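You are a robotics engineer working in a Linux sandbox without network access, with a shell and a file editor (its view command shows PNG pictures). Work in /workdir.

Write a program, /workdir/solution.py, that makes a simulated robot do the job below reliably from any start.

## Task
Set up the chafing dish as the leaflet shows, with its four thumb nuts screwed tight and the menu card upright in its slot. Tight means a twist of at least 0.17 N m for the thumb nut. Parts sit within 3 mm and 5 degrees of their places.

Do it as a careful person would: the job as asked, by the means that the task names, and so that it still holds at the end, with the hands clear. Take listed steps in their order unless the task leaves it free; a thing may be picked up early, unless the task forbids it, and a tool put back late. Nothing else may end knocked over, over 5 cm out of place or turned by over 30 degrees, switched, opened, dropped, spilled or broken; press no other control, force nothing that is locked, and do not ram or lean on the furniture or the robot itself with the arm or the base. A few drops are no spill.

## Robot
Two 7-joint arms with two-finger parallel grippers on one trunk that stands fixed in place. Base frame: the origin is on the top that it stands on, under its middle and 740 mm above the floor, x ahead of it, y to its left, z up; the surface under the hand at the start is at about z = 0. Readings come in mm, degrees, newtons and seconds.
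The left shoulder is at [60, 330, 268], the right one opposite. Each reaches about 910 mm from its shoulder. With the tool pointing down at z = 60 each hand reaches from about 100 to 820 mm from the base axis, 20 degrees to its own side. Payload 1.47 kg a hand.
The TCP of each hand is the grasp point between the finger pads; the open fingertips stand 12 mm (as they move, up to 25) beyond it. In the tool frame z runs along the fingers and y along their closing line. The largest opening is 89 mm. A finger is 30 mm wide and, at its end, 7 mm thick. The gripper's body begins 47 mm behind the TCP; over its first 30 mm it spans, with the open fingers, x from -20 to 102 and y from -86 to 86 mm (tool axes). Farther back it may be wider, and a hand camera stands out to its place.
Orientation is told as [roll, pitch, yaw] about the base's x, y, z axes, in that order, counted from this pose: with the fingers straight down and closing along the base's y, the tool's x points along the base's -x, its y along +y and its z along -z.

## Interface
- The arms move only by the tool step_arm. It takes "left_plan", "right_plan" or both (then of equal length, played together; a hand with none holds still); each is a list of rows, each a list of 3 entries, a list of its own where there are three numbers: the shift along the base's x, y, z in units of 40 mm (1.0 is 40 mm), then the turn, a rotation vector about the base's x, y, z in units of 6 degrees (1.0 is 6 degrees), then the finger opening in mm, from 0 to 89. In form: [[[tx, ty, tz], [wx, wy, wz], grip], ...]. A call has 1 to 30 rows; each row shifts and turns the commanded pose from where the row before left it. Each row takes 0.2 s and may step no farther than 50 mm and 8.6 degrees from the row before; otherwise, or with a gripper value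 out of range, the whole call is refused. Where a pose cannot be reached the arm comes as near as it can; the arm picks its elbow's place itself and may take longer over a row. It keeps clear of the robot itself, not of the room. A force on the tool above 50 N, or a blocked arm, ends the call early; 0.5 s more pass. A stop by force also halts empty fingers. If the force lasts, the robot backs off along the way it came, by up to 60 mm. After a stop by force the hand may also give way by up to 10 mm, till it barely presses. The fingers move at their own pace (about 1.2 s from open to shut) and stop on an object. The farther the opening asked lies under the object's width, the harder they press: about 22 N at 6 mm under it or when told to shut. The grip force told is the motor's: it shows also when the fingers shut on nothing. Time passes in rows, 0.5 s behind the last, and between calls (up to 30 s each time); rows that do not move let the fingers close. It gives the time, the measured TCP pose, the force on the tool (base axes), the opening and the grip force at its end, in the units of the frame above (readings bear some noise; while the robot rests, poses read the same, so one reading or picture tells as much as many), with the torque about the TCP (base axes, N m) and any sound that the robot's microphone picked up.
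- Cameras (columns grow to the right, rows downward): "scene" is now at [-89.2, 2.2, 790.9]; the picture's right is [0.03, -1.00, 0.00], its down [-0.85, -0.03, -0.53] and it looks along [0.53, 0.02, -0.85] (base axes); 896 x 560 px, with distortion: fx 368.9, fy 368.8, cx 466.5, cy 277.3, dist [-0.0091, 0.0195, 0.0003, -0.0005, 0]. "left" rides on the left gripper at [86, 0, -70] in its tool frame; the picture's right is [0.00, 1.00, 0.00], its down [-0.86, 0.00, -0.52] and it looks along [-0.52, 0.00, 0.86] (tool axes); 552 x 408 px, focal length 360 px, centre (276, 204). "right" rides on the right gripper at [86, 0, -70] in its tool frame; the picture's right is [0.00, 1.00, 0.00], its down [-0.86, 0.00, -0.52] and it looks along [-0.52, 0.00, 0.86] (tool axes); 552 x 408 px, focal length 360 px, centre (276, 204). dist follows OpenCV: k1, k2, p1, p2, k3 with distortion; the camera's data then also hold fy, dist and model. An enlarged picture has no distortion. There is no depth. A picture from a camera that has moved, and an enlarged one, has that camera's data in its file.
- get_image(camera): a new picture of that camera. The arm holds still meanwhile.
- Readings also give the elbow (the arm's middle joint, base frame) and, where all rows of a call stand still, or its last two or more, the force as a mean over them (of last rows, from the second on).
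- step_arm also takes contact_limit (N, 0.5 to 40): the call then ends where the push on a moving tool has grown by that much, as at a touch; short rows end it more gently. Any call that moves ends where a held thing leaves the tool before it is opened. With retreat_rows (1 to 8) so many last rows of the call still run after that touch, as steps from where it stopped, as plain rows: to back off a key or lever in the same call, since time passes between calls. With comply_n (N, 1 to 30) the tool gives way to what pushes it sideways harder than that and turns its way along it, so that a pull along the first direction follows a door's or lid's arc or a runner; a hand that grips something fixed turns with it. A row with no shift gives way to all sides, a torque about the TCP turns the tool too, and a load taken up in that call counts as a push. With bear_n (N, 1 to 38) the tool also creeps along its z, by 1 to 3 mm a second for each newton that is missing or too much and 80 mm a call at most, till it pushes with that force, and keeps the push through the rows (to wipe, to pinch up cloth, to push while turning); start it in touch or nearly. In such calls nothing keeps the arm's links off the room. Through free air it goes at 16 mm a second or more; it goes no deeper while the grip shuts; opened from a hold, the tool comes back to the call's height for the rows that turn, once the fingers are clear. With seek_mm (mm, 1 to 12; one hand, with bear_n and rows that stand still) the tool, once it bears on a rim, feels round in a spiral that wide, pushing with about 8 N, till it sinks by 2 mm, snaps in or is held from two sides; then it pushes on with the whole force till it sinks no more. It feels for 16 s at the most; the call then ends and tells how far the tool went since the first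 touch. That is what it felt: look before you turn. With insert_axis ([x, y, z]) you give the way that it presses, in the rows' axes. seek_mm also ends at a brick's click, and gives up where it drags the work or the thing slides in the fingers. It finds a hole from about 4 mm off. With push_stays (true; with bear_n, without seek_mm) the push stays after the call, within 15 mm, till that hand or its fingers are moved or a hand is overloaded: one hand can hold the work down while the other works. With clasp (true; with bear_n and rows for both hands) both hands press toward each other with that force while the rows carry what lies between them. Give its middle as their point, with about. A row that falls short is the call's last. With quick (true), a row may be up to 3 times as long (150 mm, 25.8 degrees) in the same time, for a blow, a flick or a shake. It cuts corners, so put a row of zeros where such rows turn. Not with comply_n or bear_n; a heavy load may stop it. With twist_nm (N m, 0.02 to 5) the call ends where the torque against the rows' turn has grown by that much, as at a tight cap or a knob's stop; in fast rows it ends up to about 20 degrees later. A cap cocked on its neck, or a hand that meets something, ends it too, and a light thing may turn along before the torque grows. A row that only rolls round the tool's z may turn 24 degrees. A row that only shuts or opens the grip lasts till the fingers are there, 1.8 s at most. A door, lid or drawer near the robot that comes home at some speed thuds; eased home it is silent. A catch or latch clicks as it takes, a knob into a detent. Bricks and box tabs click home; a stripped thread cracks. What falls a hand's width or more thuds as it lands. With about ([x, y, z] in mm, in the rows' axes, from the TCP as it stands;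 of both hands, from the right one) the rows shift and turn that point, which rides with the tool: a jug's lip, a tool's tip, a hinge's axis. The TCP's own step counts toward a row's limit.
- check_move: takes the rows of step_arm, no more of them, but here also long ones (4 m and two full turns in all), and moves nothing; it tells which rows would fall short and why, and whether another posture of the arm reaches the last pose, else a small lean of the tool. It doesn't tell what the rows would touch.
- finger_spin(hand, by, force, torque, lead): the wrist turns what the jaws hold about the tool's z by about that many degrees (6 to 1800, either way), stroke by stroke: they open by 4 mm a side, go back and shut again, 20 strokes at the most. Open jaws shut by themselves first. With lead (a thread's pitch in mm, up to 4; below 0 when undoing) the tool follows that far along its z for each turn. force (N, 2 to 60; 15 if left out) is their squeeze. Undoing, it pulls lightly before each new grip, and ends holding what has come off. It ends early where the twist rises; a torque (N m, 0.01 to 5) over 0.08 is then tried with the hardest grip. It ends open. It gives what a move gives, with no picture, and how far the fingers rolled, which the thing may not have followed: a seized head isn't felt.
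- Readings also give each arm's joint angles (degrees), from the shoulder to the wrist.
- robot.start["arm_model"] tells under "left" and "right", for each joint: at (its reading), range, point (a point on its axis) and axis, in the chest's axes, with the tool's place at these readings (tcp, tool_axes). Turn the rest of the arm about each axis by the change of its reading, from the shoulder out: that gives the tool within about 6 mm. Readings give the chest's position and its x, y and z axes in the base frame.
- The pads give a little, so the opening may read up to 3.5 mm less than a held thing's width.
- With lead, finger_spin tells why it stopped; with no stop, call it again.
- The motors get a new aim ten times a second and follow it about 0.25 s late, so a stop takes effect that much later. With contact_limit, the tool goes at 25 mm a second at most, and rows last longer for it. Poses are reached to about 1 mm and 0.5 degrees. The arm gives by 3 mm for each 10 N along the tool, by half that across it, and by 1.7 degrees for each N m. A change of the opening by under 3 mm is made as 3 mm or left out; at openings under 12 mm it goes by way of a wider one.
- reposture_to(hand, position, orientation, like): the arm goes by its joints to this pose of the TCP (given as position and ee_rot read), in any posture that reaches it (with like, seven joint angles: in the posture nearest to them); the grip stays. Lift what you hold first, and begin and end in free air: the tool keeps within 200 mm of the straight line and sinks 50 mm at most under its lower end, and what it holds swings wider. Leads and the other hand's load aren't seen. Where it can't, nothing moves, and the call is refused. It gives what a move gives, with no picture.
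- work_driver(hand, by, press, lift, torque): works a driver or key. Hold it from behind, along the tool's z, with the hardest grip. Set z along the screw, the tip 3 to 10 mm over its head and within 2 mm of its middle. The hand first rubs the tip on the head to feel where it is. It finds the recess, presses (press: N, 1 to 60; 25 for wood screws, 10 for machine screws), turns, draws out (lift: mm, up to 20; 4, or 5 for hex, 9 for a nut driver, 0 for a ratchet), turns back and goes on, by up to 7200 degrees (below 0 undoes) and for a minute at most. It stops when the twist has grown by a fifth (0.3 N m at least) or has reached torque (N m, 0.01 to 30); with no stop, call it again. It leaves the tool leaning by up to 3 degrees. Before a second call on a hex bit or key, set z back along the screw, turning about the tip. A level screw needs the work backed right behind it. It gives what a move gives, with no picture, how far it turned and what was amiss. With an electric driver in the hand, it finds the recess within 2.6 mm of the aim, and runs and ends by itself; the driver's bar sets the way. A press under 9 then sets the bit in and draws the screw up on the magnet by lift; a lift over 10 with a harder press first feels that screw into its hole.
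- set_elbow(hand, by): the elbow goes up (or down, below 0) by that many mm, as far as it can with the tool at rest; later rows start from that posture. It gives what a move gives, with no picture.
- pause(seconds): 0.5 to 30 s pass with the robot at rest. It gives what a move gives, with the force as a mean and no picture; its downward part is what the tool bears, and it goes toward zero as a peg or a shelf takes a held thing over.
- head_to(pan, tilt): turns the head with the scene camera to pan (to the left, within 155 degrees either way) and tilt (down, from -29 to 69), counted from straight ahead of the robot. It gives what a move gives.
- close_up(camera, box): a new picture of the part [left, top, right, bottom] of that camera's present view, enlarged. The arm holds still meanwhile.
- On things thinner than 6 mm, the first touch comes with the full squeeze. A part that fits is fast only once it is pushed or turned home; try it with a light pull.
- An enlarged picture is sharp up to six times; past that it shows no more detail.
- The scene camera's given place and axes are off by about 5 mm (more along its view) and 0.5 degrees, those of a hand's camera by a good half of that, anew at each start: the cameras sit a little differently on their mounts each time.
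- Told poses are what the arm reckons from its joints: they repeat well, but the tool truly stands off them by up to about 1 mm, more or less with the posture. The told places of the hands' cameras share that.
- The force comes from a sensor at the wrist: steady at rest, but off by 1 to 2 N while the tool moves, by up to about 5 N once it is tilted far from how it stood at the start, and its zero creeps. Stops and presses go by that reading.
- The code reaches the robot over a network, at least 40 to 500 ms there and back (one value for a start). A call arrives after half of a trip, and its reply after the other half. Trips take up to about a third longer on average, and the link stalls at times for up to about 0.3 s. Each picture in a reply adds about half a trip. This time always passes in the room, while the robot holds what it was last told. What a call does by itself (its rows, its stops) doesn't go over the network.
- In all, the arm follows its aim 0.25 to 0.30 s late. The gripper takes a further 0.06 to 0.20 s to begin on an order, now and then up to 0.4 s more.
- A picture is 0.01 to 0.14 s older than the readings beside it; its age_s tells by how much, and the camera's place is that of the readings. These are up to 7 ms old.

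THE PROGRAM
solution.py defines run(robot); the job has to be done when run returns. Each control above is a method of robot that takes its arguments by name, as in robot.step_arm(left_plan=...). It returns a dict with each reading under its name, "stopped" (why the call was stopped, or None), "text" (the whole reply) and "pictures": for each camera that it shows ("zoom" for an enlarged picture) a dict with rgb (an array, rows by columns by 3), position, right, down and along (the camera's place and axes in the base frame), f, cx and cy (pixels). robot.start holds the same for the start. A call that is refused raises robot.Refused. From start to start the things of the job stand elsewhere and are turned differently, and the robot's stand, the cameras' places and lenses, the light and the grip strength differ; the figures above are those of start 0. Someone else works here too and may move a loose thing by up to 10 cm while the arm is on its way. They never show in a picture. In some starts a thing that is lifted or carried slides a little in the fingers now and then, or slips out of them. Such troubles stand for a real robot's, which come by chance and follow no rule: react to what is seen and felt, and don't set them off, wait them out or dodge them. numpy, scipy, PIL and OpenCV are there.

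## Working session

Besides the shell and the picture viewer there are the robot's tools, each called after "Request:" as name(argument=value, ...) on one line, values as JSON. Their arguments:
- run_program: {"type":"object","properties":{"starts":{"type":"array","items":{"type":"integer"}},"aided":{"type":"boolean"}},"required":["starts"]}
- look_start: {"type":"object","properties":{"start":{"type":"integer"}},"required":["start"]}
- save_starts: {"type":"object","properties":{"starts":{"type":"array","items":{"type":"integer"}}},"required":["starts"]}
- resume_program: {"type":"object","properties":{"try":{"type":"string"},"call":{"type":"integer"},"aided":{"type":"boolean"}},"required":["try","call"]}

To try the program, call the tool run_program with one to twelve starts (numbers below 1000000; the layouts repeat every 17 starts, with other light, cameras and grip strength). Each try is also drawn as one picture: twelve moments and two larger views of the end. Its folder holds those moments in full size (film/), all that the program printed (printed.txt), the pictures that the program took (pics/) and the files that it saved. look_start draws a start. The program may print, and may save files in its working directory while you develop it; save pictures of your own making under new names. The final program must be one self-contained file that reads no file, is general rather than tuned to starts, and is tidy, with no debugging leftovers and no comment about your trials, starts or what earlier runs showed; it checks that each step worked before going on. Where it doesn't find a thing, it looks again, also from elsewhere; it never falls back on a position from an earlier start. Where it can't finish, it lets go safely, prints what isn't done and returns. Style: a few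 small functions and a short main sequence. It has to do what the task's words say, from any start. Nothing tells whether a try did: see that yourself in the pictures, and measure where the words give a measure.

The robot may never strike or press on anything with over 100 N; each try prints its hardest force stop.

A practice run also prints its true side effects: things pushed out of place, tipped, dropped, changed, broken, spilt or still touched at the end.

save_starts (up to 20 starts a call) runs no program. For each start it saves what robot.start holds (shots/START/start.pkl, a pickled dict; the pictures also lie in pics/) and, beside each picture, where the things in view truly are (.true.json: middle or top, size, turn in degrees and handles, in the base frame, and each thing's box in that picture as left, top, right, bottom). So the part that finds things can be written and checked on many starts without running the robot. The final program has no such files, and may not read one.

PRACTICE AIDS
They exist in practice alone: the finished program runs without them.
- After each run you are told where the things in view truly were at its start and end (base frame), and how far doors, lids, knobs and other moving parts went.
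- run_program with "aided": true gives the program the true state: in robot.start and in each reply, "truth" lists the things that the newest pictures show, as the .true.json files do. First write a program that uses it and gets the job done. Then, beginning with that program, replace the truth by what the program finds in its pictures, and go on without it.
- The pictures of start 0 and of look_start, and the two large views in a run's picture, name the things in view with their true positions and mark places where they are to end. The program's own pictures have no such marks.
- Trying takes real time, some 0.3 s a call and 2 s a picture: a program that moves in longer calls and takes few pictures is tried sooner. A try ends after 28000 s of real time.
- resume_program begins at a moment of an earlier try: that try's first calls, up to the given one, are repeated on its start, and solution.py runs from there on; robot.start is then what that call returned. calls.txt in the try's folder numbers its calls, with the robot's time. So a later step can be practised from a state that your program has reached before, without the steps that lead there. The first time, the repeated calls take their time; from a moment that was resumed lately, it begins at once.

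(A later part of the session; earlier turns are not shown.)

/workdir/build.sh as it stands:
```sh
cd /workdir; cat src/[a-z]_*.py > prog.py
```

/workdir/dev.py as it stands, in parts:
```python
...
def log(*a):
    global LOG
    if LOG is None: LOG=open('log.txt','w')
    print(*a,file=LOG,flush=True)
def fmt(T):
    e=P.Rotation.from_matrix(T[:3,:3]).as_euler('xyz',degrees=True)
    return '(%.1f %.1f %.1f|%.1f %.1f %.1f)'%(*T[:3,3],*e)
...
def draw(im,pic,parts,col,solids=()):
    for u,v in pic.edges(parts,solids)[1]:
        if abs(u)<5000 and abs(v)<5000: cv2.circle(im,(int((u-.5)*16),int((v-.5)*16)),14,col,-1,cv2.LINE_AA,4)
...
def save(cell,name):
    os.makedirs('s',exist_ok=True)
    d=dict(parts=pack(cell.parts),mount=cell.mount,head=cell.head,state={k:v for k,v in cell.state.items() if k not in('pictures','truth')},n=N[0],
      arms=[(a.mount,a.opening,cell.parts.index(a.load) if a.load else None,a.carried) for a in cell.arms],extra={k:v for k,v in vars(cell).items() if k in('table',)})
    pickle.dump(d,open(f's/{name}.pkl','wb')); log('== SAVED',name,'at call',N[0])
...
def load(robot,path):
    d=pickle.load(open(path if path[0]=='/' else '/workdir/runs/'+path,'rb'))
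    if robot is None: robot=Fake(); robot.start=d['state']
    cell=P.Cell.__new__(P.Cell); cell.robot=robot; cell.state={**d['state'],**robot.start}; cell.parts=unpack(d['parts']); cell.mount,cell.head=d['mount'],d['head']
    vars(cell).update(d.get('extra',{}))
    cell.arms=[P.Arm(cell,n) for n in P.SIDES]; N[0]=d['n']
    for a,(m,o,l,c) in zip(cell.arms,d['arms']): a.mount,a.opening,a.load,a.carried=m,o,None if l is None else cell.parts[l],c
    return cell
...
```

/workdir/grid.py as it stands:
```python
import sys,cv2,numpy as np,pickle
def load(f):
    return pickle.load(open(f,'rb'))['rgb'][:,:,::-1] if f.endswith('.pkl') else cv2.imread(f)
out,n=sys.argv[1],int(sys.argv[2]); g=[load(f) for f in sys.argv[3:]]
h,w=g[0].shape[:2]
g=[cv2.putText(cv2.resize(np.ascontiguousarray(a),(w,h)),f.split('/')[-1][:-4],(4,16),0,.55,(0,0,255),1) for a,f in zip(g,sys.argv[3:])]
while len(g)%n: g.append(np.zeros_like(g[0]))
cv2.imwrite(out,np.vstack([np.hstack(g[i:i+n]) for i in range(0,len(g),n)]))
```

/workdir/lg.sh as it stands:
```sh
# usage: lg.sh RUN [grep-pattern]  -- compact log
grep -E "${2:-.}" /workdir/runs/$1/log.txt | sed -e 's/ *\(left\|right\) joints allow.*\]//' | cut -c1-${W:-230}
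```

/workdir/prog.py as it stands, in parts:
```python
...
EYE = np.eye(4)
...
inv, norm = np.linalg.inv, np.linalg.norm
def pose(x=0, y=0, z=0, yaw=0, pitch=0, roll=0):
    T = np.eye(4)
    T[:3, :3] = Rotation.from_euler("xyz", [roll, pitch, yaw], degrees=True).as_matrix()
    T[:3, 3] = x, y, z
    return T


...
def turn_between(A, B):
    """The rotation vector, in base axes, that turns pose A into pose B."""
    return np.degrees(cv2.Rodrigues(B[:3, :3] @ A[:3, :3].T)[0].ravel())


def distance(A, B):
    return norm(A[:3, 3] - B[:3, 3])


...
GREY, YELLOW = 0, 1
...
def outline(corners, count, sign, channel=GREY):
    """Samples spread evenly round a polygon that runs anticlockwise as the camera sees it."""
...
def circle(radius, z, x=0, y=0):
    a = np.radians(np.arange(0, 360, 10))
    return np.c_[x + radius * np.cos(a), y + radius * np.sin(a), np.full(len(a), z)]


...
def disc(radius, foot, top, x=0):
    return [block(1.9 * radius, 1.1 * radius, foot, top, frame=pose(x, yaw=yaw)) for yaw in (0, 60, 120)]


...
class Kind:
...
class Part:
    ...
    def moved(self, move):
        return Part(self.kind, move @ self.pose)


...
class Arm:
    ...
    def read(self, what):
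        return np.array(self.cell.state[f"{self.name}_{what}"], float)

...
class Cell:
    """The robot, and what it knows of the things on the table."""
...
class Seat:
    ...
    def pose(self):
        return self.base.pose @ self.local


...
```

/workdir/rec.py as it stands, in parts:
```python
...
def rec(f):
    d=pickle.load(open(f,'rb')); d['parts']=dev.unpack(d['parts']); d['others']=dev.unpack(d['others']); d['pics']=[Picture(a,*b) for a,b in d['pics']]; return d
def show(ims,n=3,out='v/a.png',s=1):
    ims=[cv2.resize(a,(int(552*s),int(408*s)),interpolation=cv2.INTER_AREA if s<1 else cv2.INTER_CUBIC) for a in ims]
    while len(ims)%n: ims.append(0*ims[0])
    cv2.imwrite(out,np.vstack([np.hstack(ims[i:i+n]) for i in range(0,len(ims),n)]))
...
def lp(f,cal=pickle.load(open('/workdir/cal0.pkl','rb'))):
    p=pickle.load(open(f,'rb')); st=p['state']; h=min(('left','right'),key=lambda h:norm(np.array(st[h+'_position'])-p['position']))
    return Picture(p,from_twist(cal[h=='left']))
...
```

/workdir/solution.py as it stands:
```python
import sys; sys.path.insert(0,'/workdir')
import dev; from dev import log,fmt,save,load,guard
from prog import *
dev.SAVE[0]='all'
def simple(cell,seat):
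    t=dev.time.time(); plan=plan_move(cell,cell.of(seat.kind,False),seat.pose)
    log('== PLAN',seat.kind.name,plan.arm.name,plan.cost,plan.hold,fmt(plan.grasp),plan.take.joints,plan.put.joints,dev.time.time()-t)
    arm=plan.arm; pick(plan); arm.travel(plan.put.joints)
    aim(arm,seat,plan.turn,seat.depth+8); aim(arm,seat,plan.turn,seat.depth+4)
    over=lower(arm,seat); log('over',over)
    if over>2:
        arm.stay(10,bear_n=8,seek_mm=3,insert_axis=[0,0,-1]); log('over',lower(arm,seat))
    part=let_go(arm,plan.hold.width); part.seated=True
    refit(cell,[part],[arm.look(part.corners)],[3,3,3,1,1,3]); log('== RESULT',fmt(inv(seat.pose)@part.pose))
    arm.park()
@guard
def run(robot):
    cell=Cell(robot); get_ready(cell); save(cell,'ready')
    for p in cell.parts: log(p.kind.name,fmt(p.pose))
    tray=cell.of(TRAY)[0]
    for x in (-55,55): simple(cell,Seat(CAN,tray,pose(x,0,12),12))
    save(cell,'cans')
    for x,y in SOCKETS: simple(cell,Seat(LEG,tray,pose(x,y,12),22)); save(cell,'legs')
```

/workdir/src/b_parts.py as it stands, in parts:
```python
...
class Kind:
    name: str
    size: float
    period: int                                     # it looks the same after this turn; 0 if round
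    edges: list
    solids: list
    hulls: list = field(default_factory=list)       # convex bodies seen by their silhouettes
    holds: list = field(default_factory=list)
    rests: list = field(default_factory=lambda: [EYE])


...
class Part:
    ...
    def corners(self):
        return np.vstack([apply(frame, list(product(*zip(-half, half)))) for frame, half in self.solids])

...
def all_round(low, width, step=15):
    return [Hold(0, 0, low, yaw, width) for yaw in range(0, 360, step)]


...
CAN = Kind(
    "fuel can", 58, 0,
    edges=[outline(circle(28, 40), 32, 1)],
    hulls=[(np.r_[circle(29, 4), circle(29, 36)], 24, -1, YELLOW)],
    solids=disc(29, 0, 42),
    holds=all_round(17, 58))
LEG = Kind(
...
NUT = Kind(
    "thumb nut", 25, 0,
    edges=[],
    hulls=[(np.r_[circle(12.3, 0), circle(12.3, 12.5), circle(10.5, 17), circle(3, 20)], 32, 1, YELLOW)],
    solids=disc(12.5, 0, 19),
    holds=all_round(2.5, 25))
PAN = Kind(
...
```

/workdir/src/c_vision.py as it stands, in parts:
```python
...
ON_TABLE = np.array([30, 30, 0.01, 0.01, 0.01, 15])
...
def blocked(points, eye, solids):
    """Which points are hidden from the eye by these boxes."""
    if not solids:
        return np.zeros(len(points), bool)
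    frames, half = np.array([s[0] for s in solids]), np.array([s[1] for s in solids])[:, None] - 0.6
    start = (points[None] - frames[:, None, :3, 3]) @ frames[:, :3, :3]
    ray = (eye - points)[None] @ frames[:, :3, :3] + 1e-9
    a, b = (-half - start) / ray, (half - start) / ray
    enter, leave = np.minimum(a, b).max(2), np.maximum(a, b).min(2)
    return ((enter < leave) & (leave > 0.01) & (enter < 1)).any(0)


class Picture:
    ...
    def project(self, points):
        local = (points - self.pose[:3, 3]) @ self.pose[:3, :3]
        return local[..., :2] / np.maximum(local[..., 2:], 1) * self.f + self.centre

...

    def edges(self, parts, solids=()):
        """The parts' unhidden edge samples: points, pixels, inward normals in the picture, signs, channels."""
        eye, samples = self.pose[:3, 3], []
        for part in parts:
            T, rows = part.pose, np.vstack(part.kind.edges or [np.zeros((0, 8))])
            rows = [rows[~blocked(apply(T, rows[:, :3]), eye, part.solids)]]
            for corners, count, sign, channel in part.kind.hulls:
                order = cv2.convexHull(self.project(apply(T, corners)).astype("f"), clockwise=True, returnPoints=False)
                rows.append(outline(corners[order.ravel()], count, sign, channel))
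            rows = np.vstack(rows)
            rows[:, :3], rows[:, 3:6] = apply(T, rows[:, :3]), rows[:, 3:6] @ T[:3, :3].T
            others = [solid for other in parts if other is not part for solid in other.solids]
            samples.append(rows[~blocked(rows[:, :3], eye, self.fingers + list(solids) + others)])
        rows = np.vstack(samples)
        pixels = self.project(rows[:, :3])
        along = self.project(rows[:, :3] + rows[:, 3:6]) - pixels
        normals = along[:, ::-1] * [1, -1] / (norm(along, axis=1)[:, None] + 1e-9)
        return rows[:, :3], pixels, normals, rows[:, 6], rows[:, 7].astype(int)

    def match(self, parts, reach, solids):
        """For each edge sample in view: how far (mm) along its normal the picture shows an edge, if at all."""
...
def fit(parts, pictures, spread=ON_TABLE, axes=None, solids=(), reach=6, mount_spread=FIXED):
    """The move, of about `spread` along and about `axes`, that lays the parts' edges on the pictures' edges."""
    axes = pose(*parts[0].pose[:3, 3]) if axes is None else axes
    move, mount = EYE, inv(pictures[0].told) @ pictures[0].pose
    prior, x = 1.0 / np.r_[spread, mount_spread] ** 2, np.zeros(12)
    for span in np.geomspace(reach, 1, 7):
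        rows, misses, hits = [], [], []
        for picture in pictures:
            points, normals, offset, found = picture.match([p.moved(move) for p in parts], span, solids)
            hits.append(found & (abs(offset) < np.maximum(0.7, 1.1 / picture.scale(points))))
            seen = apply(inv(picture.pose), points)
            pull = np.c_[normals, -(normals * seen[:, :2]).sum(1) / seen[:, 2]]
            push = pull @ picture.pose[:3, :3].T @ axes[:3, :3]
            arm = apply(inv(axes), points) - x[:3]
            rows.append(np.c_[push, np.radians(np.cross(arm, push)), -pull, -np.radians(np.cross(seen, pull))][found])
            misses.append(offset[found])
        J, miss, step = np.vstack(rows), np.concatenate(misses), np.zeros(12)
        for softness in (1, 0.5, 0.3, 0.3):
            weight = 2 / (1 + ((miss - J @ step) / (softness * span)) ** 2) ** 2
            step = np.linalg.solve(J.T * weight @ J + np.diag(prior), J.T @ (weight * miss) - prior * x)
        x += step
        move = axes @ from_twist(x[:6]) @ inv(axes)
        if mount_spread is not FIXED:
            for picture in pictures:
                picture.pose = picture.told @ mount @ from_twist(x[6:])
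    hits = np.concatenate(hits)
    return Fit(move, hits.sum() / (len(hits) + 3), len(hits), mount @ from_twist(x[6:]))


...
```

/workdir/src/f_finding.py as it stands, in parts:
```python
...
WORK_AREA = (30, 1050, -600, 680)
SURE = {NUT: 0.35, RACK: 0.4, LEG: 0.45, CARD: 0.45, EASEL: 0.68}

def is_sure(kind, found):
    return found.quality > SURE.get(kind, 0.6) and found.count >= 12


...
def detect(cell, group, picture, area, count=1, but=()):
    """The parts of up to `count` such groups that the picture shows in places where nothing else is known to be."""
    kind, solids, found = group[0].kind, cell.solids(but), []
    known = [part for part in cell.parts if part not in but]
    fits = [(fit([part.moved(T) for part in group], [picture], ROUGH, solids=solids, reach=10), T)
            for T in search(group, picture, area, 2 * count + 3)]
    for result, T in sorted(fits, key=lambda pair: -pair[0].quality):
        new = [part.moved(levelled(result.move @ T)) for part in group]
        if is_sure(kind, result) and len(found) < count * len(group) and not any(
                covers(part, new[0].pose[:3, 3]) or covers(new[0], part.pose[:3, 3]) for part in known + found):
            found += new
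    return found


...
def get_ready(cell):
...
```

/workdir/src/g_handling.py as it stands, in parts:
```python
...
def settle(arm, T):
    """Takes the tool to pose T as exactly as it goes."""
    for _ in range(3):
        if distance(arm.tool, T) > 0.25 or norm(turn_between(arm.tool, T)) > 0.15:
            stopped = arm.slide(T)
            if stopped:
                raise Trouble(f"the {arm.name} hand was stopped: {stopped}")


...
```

View /workdir/v/a.png

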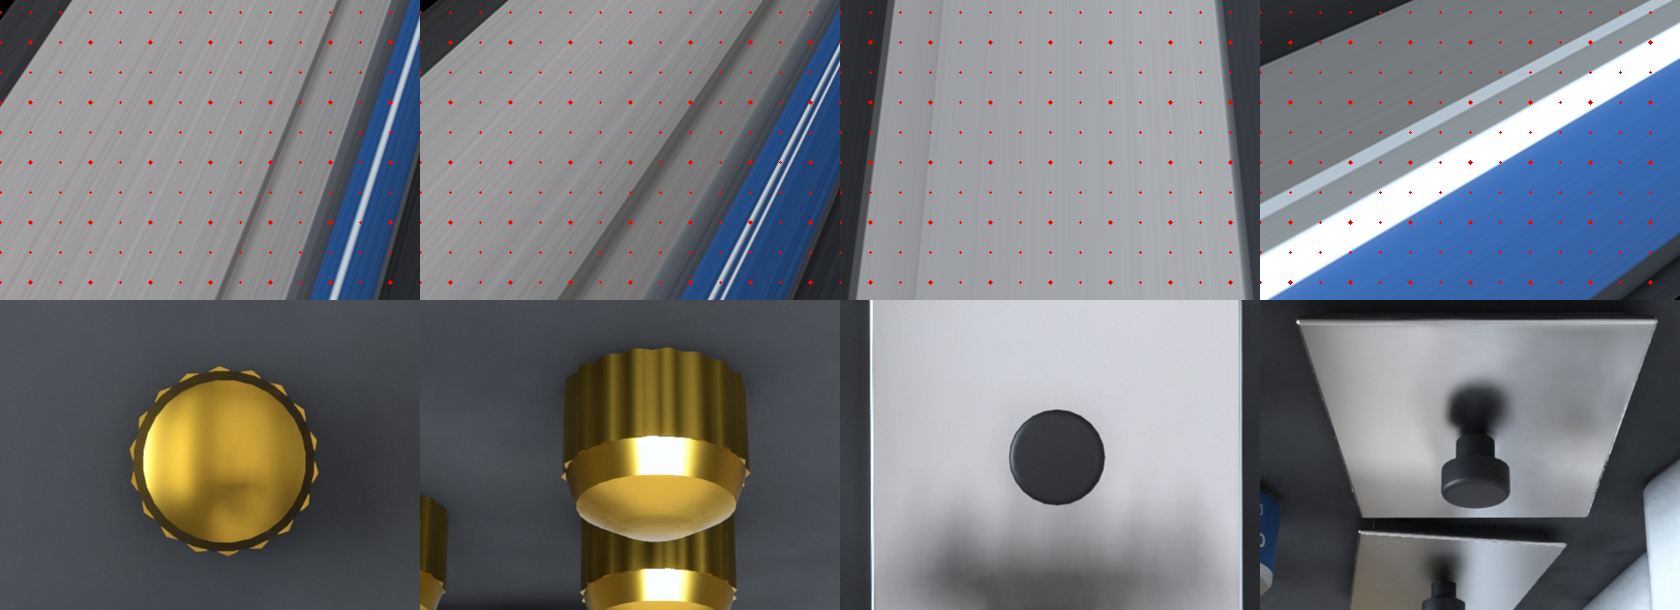

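```bash
cd /workdir && python - <<'E'
s=open('src/c_vision.py').read()
s=s.replace("(enter < leave) & (leave > 0.01) & (enter < 1)","(enter < leave) & (enter > 0) & (enter < 1)")
s=s.replace('''    prior, x = 1.0 / np.r_[spread, mount_spread] ** 2, np.zeros(12)
''','''    prior, x = 1.0 / np.r_[spread, mount_spread] ** 2, np.zeros(12)
    if not parts[0].kind.period:
        prior[5] = 1e6
''')
open('src/c_vision.py','w').write(s)
E
sh build.sh
cat > tune.py <<'E'
from rec import *
def tune(build,x,sets,rounds=(1,.5,.25),spread=ON_TABLE):
    x=np.array(x,float); poses=[T for T,_ in sets]
    def score(x,keep=False):
        k=build(*x); s=[]
        for i,(_,pics) in enumerate(sets):
            part=Part(k,poses[i]); r=fit([part],pics,spread,reach=6 if keep else 2); part=part.moved(r.move)
            if keep: poses[i]=part.pose
            for p in pics:
                _,_,o,f=p.match([part],2,()); s.append((f*np.exp(-(o/.5)**2)).sum()/(len(o)+1))
        return np.array(s)
    best=score(x,True).mean()
    for d in rounds:
        for i in range(len(x)):
            for sg in (1,-1):
                while True:
                    y=x.copy(); y[i]+=sg*d; s=score(y).mean()
                    if s>best+1e-3: x,best=y,s
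                    else: break
        print(x,round(best,3),score(x,True))
    ims=[]
    for T,(_,pics) in zip(poses,sets):
        print(dev.fmt(T))
        for p in pics: im=p.im.copy(); dev.draw(im,p,[Part(build(*x),T)],(0,0,255)); ims.append(im)
    return ims
def R(run,n): return rec(glob.glob(f'/workdir/runs/{run}/o/{n:04d}_*.pkl')[0])['pics'][-1]
def Z(n): return lp(f'/workdir/runs/007_start0/{n}.pkl')
def H(n): return lp(f'/workdir/runs/006_start0/{n}.pkl')
E
cat > t1.py <<'E'
from tune import *
def can(r,z,z0,z1,r2): return Kind('fuel can',58,0,edges=[outline(circle(r,z),40,0),outline(circle(r2,z0),32,-1,YELLOW),outline(circle(r2,z1),32,1,YELLOW)],solids=disc(29,0,40))
ims=tune(can,[27.75,40,3,33,29],[(pose(405.2,251.3),[R('010_start0',33),R('010_start0',35)]),(pose(405.2,251.3),[Z('can0'),Z('can1')]),(pose(750.5,447.6),[R('010_start5',30),R('010_start5',32)])])
def nut(r,z,r1,z1,r2,z2): return Kind('nut',25,0,edges=[],hulls=[(np.r_[circle(r,0),circle(r,z),circle(r1,z1),circle(r2,z2)],32,1,YELLOW)],solids=disc(12.5,0,19))
ims+=tune(nut,[12.3,12.5,10.5,17,3,20],[(pose(526,179),[Z('nut0'),Z('nut1'),H('l11')])],(.5,.25))[:2]
show(ims,4,s=.75)
E
python t1.py
```

```text
[27.75 40.    3.   34.   29.  ] 0.673 [0.79 0.72 0.54 0.36 0.81 0.81]
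[27.75 40.    4.   34.5  29.5 ] 0.699 [0.71 0.78 0.59 0.42 0.83 0.86]
[27.75 39.75  4.5  35.   29.5 ] 0.73 [0.78 0.68 0.59 0.63 0.87 0.83]
(405.0 250.9 0.0|0.0 -0.0 0.0)
(405.6 252.4 -0.0|0.0 -0.0 0.0)
(750.6 447.5 0.0|-0.0 -0.0 0.0)
[12.3 13.   9.5 17.   3.  20. ] 0.599 [0.75 0.79 0.25]
[12.3  13.    9.5  16.75  3.   20.  ] 0.604 [0.75 0.81 0.26]
(526.9 179.5 -0.0|-0.0 -0.0 0.0)
```

View /workdir/v/a.png

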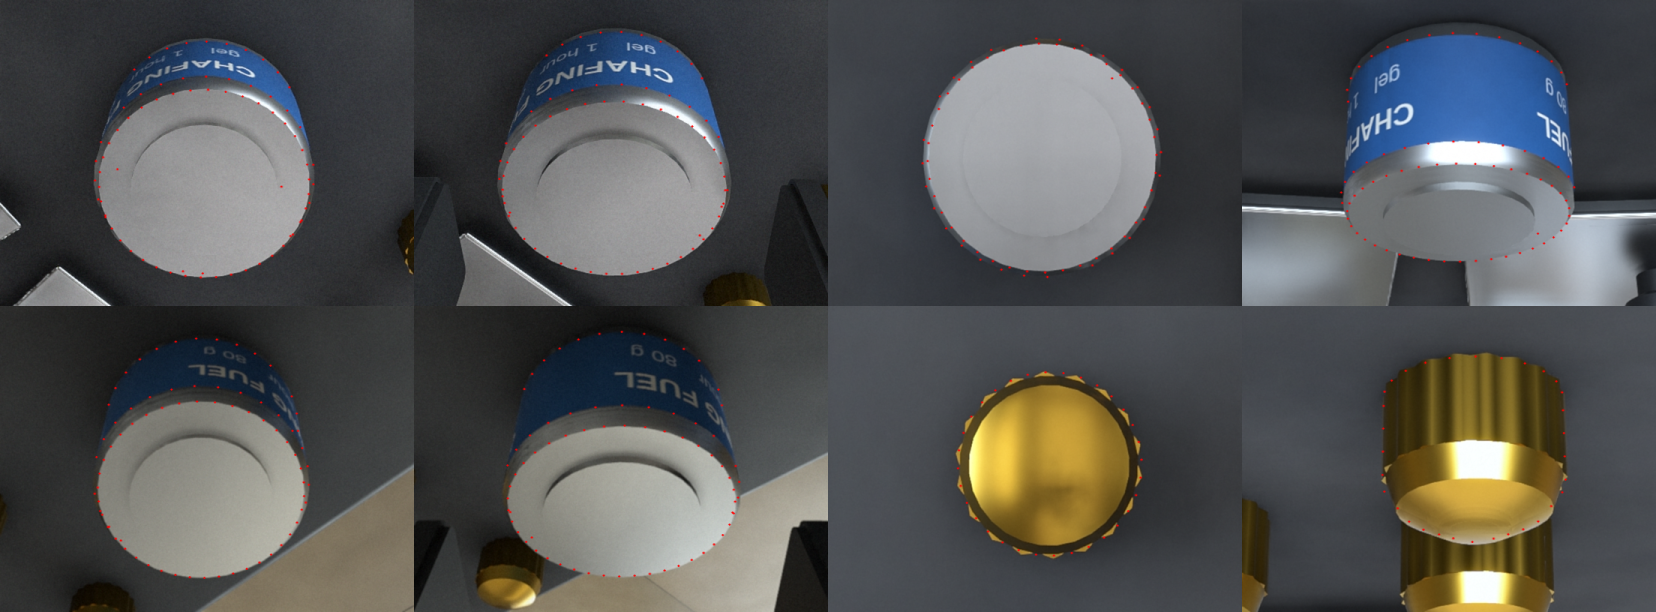

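```bash
cd /workdir && python - <<'E'
s=open('src/b_parts.py').read()
a=s.index('    edges=[outline(circle(28, 40)'); b=s.index('    holds=all_round(17, 58))')
s=s[:a]+'''    edges=[outline(circle(27.75, 39.8), 36, 0), outline(circle(29.4, 4.5), 32, -1, YELLOW),
           outline(circle(29.4, 35), 32, 1, YELLOW)],
    solids=disc(29, 0, 40),
'''+s[b:]
s=s.replace("circle(12.3, 12.5), circle(10.5, 17), circle(3, 20)","circle(12.3, 13), circle(10, 16.8), circle(3, 20)")
s=s.replace('''    holds=all_round(2.5, 25))''','''    holds=all_round(2.5, 25), tint=0.33)''')
s=s.replace('''    rests: list = field(default_factory=lambda: [EYE])
''','''    tint: float = -1                                # the least yellowness of its middle
''')
open('src/b_parts.py','w').write(s)
s=open('src/c_vision.py').read()
s=s.replace('''    def edges(self''','''    def tint(self, part):
        """The yellowness of the picture where the part's middle is."""
        pixels = self.project((part.corners + 2 * part.corners.mean(0)) / 3).astype(int).clip(0, self.size - 1)
        return np.median(self.channels[YELLOW, pixels[:, 1], pixels[:, 0]])

    def edges(self''')
open('src/c_vision.py','w').write(s)
s=open('src/f_finding.py').read()
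s=s.replace("if is_sure(kind, result) and len(found) < count * len(group) and not any(","if is_sure(kind, result) and picture.tint(new[0]) > kind.tint and len(found) < count * len(group) and not any(")
s=s.replace("SURE = {NUT: 0.35,","SURE = {CAN: 0.5, NUT: 0.35,")
open('src/f_finding.py','w').write(s)
s=open('src/g_handling.py').read()
s=s.replace('''    for _ in range(3):
        if distance(arm.tool, T) > 0.25 or norm(turn_between(arm.tool, T)) > 0.15:''','''    for _ in range(3):
        if distance(arm.tool, T) > 0.35 or norm(turn_between(arm.tool, T)) > 0.2:''')
open('src/g_handling.py','w').write(s)
E
sh build.sh; python - <<'E'
import re
s=open('/workdir/solution.py').read()
s=s.replace("cell=Cell(robot); get_ready(cell); save(cell,'ready')\n    for p in cell.parts: log(p.kind.name,fmt(p.pose))","cell=load(robot,RUN[robot.start['time']<90])")
s=s.replace("@guard","RUN=['010_start5/s/ready.pkl','010_start0/s/ready.pkl']\n@guard")
open('/workdir/solution.py','w').write(s)
E
grep SAVED runs/010_*/log.txt; sed -n '29,32p' runs/010_start0/calls.txt;  sed -n '25,28p' runs/010_start5/calls.txt
```

```text
runs/010_start0/log.txt:== SAVED ready at call 29
runs/010_start5/log.txt:== SAVED ready at call 27
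29 82.8 s reposture_to
30 85.5 s reposture_to
31 87.4 s reposture_to
32 88.4 s step_arm
25 79.5 s reposture_to
26 79.8 s close_up
27 83.2 s reposture_to
28 87.5 s reposture_to
```

```bash
cd /workdir && cat >> dev.py <<'E'
def resume(robot):
    """loads the saved state whose time is that of robot.start"""
    import glob
    k=os.getcwd().split('_start')[-1].split('_')[0]
    best=None
    for f in sorted(glob.glob(f'/workdir/runs/*_start{k}/s/*.pkl'),reverse=True):
        st=pickle.load(open(f,'rb'))['state']
        e=sum(abs(np.array(st[h+'_joint angles'])-robot.start[h+'_joint angles']).sum() for h in P.SIDES)+abs(st['time']-robot.start['time'])*.2
        if best is None or e<best[0]: best=e,f
    log('resume',best); return load(robot,best[1])
E
sed -i "s/cell=load(robot,RUN.*/cell=dev.resume(robot)/; /^RUN=/d" solution.py
```

```text
(no output)
```

Request:
resume_program(try="010_start0", call=29, aided=true)

```text
start 0: the program ran to its end; ended at 347 s after 186 calls; force stops 0; side effects: none; picture: runs/011_start0/film.png
truly, at the start (base frame, mm): burner tray middle [525.0, -119.0, 17.0], turned 138.0 degrees; square leg middle [771.0, -76.0, 66.0], turned 144.0 degrees; square leg middle [731.0, -46.0, 66.0], turned 144.0 degrees; square leg middle [690.0, -17.0, 66.0], turned 144.0 degrees; square leg middle [650.0, 12.0, 66.0], turned 144.0 degrees; fuel can middle [405.0, 251.0, 21.0], turned 129.0 degrees; fuel can middle [367.0, 343.0, 21.0], turned 127.0 degrees; pan frame middle [891.0, -307.0, 6.0], turned 139.0 degrees; water pan middle [684.0, -392.0, 35.0], turned 133.0 degrees; food dish middle [288.0, 21.0, 32.0], turned -149.0 degrees; dish lid middle [384.0, 120.0, 16.0], turned -129.0 degrees; food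 dish middle [148.0, 149.0, 32.0], turned -139.0 degrees; dish lid middle [268.0, 235.0, 16.0], turned -139.0 degrees; menu card middle [573.0, 68.0, 33.0], turned 144.0 degrees; thumb nut middle [526.0, 179.0, 10.0], turned 131.0 degrees; thumb nut middle [485.0, 224.0, 10.0], turned 153.0 degrees
truly, at the end (base frame, mm): burner tray middle [525.0, -119.0, 17.0], turned 138.0 degrees; square leg middle [376.0, -80.0, 73.0], turned -132.0 degrees; square leg middle [456.0, 9.0, 73.0], turned -132.0 degrees; square leg middle [580.0, -263.0, 73.0], turned 138.0 degrees; square leg middle [660.0, -174.0, 73.0], turned 138.0 degrees; fuel can middle [559.0, -164.0, 33.0], turned 81.0 degrees; fuel can middle [478.0, -90.0, 33.0], turned 22.0 degrees; pan frame middle [891.0, -307.0, 6.0], turned 139.0 degrees; water pan middle [684.0, -392.0, 35.0], turned 133.0 degrees; food dish middle [288.0, 21.0, 32.0], turned -149.0 degrees; dish lid middle [384.0, 120.0, 16.0], turned -129.0 degrees; food dish middle [148.0, 149.0, 32.0], turned -139.0 degrees; dish lid middle [268.0, 235.0, 16.0], turned -139.0 degrees; menu card middle [573.0, 68.0, 33.0], turned 144.0 degrees; thumb nut middle [526.0, 179.0, 10.0], turned 131.0 degrees; thumb nut middle [485.0, 224.0, 10.0], turned 153.0 degrees
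```

```bash
cd /workdir && sh lg.sh 011_start0 '==|^over|seek|topped|ouch' | cut -c1-200; W=190 sh lg.sh 011_start0 | awk '/PLAN leg/{n++} n==3' | grep -v reposture | head -64;  python grid.py v/a.png 4 $(ls runs/011_start0/o/*.jpg | tail -16); python -c "
import cv2; a=cv2.imread('v/a.png'); cv2.imwrite('v/a.png',cv2.resize(a,None,fx=.75,fy=.75,interpolation=cv2.INTER_AREA))"
```

```text
== PLAN fuel can right 2.694784875491416 Hold(x=0, y=0, low=17, yaw=270, width=58, cost=0) (0.0 0.0 38.2|180.0 0.0 90.0) [ 59.42  47.54   0.    62.06   0.    70.41 -36.65] [ 18.47  15.19   0.   111.02
     t115.1/38 [558.6, -163.7, 50.7] [0.0, 0.3, -131.8] F [-0.4, 0.5, 0.5] M [-0.11, -0.01, -0.01] gap 57.6 19.2 stopped in row 7 (right hand): the force on the tool changed by as much as was asked; t
over 1.1141825026092373
== RESULT (0.4 -0.4 0.8|-0.2 0.2 179.9)
== PLAN fuel can left 4.403846777380803 Hold(x=0, y=0, low=17, yaw=285, width=58, cost=0) (0.0 0.0 38.2|180.0 0.0 105.0) [ -2.6  -25.31   0.   157.03   0.    48.28  90.75] [45.32 27.41  0.   93.03  0.
     t153.3/79 [477.0, -89.9, 50.0] [0.1, 0.2, 168.3] F [-0.6, 0.0, 0.6] M [0.07, -0.07, 0.0] gap 57.6 19.3 stopped in row 6 (left hand): the force on the tool changed by as much as was asked; the com
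over 0.8453175905859673
== RESULT (0.0 0.4 0.4|-0.0 0.2 105.3)
== SAVED cans at call 91
== PLAN leg right 10.057926777958459 Hold(x=0, y=0, low=79, yaw=90, width=16, cost=0) (0.0 2.1 106.6|180.0 -12.0 -90.0) [ 28.58  34.85   0.    74.31   5.97  60.13 -28.19] [ 12.26  21.96   0.    92.62 
over -0.20171877446085773
== RESULT (-0.8 0.6 -1.9|-0.1 0.0 -0.2)
== SAVED legs at call 122
== PLAN leg right 13.007430540069198 Hold(x=0, y=0, low=79, yaw=90, width=16, cost=0) (0.0 2.1 106.6|180.0 -12.0 -90.0) [ 24.64  41.06   0.    64.09   6.54  64.53 -31.93] [  4.29   4.33   0.   116.02 
over 0.47964097949357587
== RESULT (0.1 -0.7 -0.4|-0.5 -0.1 -0.3)
== SAVED legs at call 153
== PLAN leg right 22.15046363314826 Hold(x=0, y=0, low=79, yaw=90, width=16, cost=0) (0.0 4.1 107.9|-180.0 -24.0 -90.0) [ 19.46  38.35   0.    72.42  17.52  50.5  -43.8 ] [  30.56   15.22    0.    100
over -1.8632232855783997
== RESULT (0.3 0.2 -2.1|-0.1 0.1 89.8)
== SAVED legs at call 183
== PLAN leg right 33.251617785070565 Hold(x=0, y=0, low=79, yaw=90, width=16, cost=0) (0.0 4.1 107.9|-180.0 -24.0 -90.0) [ 15.77  46.92   0.    57.91  17.53  57.21 -45.73] [  25.8    -5.49    0.    12
     t317.9/279 [378.0, -81.1, 139.5] [-0.3, 22.0, -41.9] F [-0.6, 0.7, 0.2] M [-0.07, -0.02, -0.02] gap 16.0 18.2 stopped in row 7 (right hand): the force on the tool changed by as much as was asked;
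over 13.395974401802958
#209 step_arm r=10x[0 0 0 0 0 0] g6 bear_n=8 seek_mm=3 insert_axis=[0, 0, -1] 
     t336.5/312 [377.5, -82.6, 118.1] [0.3, 21.1, -41.3] F [1.7, -0.7, 7.7] M [-0.19, -0.1, -0.01] gap 16.0 19.0
over -7.220389208522294
== RESULT (-0.9 0.9 -4.2|0.0 -0.2 90.1)
== SAVED legs at call 215
== PLAN leg right 22.15046363314826 Hold(x=0, y=0, low=79, yaw=90, width=16, cost=0) (0.0 4.1 107.9|-180.0 -24.0 -90.0) [ 19.46  38.35   0.    72.42  17.52  50.5  -43.8 ] [  30.56   15.22   
     t246.9/183 [728.4, -46.8, 212.5] [-0.2, 24.0, -125.8] F [-0.1, 0.5, 0.2] M [-0.09, -0.02, -0.03] gap 30.4 0.0
#155 step_arm r=1x[0 0 0 0 0 0] g70 
     t248.6/184 [728.3, -48.4, 212.4] [-0.2, 24.1, -126.0] F [0.0, 0.4, 0.2] M [-0.08, 0.0, -0.02] gap 70.4 0.1
#156 close_up camera=right box=[208, 177, 346, 279]
   fit leg 1 OK q0.94 n69 (730.8 -46.3 5.0|0.0 0.0 143.5) d [-0.27 -1.24 -0.  ] [-0.   0.  -0.8] err[-0.2 -0.3 -0.5] yaw-0.5 tilt0 0.0s
#157 step_arm r=4x[  0.1  -1.2 -69.5  -0.2  -0.1  -0.6] g30 
     t250.7/186 [728.9, -49.6, 144.0] [0.1, 23.7, -126.3] F [-0.2, 0.4, 0.3] M [-0.08, -0.03, -0.03] gap 30.4 0.0
#158 close_up camera=right box=[203, 208, 346, 313]
   fit leg 1 OK q0.92 n68 (730.6 -46.7 5.0|0.0 0.0 143.8) d [-0.21 -0.35 -0.  ] [-0.    0.    0.33] err[-0.4 -0.7 -0.5] yaw-0.2 tilt0 0.0s
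#159 step_arm r=2x[ -0.7  -0.3 -31.1   0.3  -0.1   0.2] g30 contact_limit=6 
     t253.3/188 [727.8, -50.4, 112.2] [0.2, 24.3, -126.3] F [0.1, 0.3, 0.2] M [-0.07, -0.01, -0.01] gap 30.4 0.2
#160 step_arm r=1x[ 0.4  0.5  0.7 -0.1  0.3  0.2] g30 
     t254.4/189 [727.7, -49.3, 112.6] [-0.3, 23.9, -125.9] F [0.0, 0.3, 0.2] M [-0.07, -0.01, -0.02] gap 30.4 0.1
#161 step_arm r=1x[ 0.5 -0.6  0.3 -0.1 -0.3 -0.4] g30 
     t255.5/190 [729.1, -50.2, 113.4] [0.2, 24.3, -126.3] F [-0.1, 0.2, 0.3] M [-0.07, -0.03, -0.03] gap 30.4 0.1
#162 step_arm r=1x[-0.9  0.3 -0.5 -0.1  0.3  0.2] g30 
     t256.5/191 [727.7, -49.7, 112.7] [0.1, 23.5, -126.3] F [-0.1, 0.4, 0.2] M [-0.07, -0.03, -0.02] gap 30.4 0.0
#163 step_arm r=1x[0 0 0 0 0 0] g6 
     t258.4/193 [727.6, -49.5, 112.8] [0.0, 23.5, -126.3] F [0.0, 0.3, 0.2] M [-0.06, 0.01, -0.01] gap 16.0 19.0
#164 step_arm r=4x[ 0.  0. 25.  0.  0.  0.] g6 
     t260.0/195 [728.1, -49.5, 138.4] [0.1, 23.6, -126.3] F [-0.1, 0.4, -0.6] M [-0.08, -0.02, -0.03] gap 16.0 18.8
#165 step_arm r=4x[ 0.  0. 75.  0.  0.  0.] g6 
     t261.6/197 [727.5, -50.1, 213.0] [0.0, 23.5, -126.3] F [-0.1, 0.4, -0.7] M [-0.07, -0.02, -0.02] gap 16.0 18.6
#166 close_up camera=right box=[178, 217, 374, 362]
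   fit leg 1 OK q0.92 n45 (730.4 -47.7 103.2|-0.3 0.4 143.5) d [ 1.07 -0.1  -1.84] [ 0.35 -0.79 -0.22] err[-1.1 -0.6 -2.3] yaw0.5 tilt0 0.0s
     t264.6/202 [457.8, 6.3, 219.7] [-0.2, 24.2, -41.9] F [-0.3, 1.1, -0.6] M [-0.15, -0.03, 0.0] gap 16.0 18.9
#168 close_up camera=right box=[0, 0, 552, 408]
   fit burner tray 5 OK q0.72 n55 (518.1 -126.5 -0.1|-0.0 -0.0 138.2) d [0.87 0.54 0.03] [-0.    0.   -0.03] err[ 0.5  0.7 -0.1] yaw0.2 tilt0 0.0s
#169 close_up camera=right box=[177, 215, 376, 362]
   fit leg 1 OK q0.94 n46 (455.3 9.5 108.8|-0.7 0.3 -132.1) d [ 0.85 -0.6  -1.12] [-0.13 -0.21 -0.02] err[ 0.6 -0.3 -3.7] yaw-0.1 tilt1 0.0s
#170 step_arm r=4x[  0.2   1.4 -66.9  -0.7  -0.3   0.2] g6 
     t267.3/206 [457.9, 8.3, 152.9] [-0.2, 23.4, -41.9] F [0.2, 1.0, -0.1] M [-0.16, -0.01, 0.0] gap 16.0 19.1
#171 step_arm r=1x[ 0.1 -0.6 -0.1 -0.1  0.3  0.2] g6 
     t268.4/207 [457.7, 7.8, 152.8] [-0.3, 23.4, -41.4] F [-0.3, 0.9, -0.5] M [-0.14, -0.05, -0.01] gap 16.0 19.4
#172 step_arm r=1x[ 0.3 -0.1  0.  -0.1  0.2 -0.3] g6 
     t269.4/208 [458.8, 7.7, 152.3] [-1.1, 23.4, -42.3] F [-0.2, 0.7, -0.4] M [-0.11, -0.04, -0.01] gap 16.0 18.9
#173 close_up camera=right box=[0, 0, 552, 408]
   fit burner tray 5 OK q0.81 n39 (518.7 -126.8 -0.2|-0.0 -0.0 138.2) d [ 0.61 -0.26 -0.03] [-0.   -0.    0.06] err[ 1.1  0.4 -0.2] yaw0.2 tilt0 0.0s
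#174 close_up camera=right box=[179, 217, 375, 362]
   fit leg 1 OK q0.94 n47 (455.2 10.2 39.5|-1.2 -0.3 -131.9) d [-1.2   1.5  -1.91] [1.05 0.84 0.16] err[ 1.4 -0.5 -5. ] yaw0.1 tilt1 0.0s
#175 step_arm r=1x[-0.8  0.2 -1.5 -0.6 -1.1  0.2] g6 
     t271.5/212 [457.4, 7.7, 151.5] [-0.3, 22.3, -41.7] F [0.1, 0.7, -0.4] M [-0.11, 0.0, 0.0] gap 16.0 18.5
#176 step_arm r=1x[ 0.6  0.2 -0.7 -0.4  0.2 -0.1] g6 
     t272.6/213 [458.3, 7.4, 150.4] [-0.8, 22.0, -41.9] F [-0.3, 0.9, -0.5] M [-0.14, -0.05, -0.01] gap 16.0 18.6
#177 step_arm r=1x[-0.3  0.5  0.4  0.2  0.1 -0.1] g6 
     t273.6/215 [458.1, 8.6, 151.1] [-1.0, 22.3, -42.0] F [-0.1, 0.9, -0.4] M [-0.13, -0.02, 0.0] gap 16.0 19.0
#178 step_arm r=10x[  0.    0.  -28.3   0.    0.    0. ] g6 contact_limit=6 
     t276.5/219 [458.3, 8.5, 122.9] [-1.1, 22.3, -42.1] F [-0.1, 0.3, -0.4] M [-0.08, -0.08, -0.03] gap 16.0 18.8
over -1.8632232855783997
#179 step_arm r=1x[0 0 0 0 0 0] g24 
     t278.3/222 [458.3, 8.5, 122.9] [-1.1, 22.3, -42.1] F [-0.3, 0.5, 0.3] M [-0.08, -0.06, -0.03] gap 24.4 0.0
#180 step_arm r=4x[ 0.  0. 25.  0.  0.  0.] g24 
     t279.9/225 [457.9, 8.6, 147.6] [-1.1, 22.3, -42.1] F [-0.3, 0.4, -0.2] M [-0.06, -0.02, -0.03] gap 24.4 0.1
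#181 step_arm r=4x[ 0.  0. 75.  0.  0.  0.] g30 
     t281.6/226 [457.6, 8.1, 223.7] [-1.0, 22.3, -42.1] F [-0.1, 0.6, 0.2] M [-0.09, -0.02, -0.02] gap 30.4 0.1
#182 close_up camera=right box=[211, 173, 349, 275]
   fit leg 1 OK q0.95 n63 (456.2 9.3 9.8|-0.1 0.1 -132.0) d [-0.03 -0.2  -0.2 ] [ 0.3  -0.29 -0.28] err[ 0.3  0.1 -2.7] yaw-0.0 tilt0 0.0s
== RESULT (0.3 0.2 -2.1|-0.1 0.1 89.8)
     t285.3/230 [442.1, -484.9, 378.2] [-0.2, -0.1, 157.7] F [0.1, 0.4, 0.3] M [-0.07, 0.02, 0.0] gap 30.4 0.2
== SAVED legs at call 183
```

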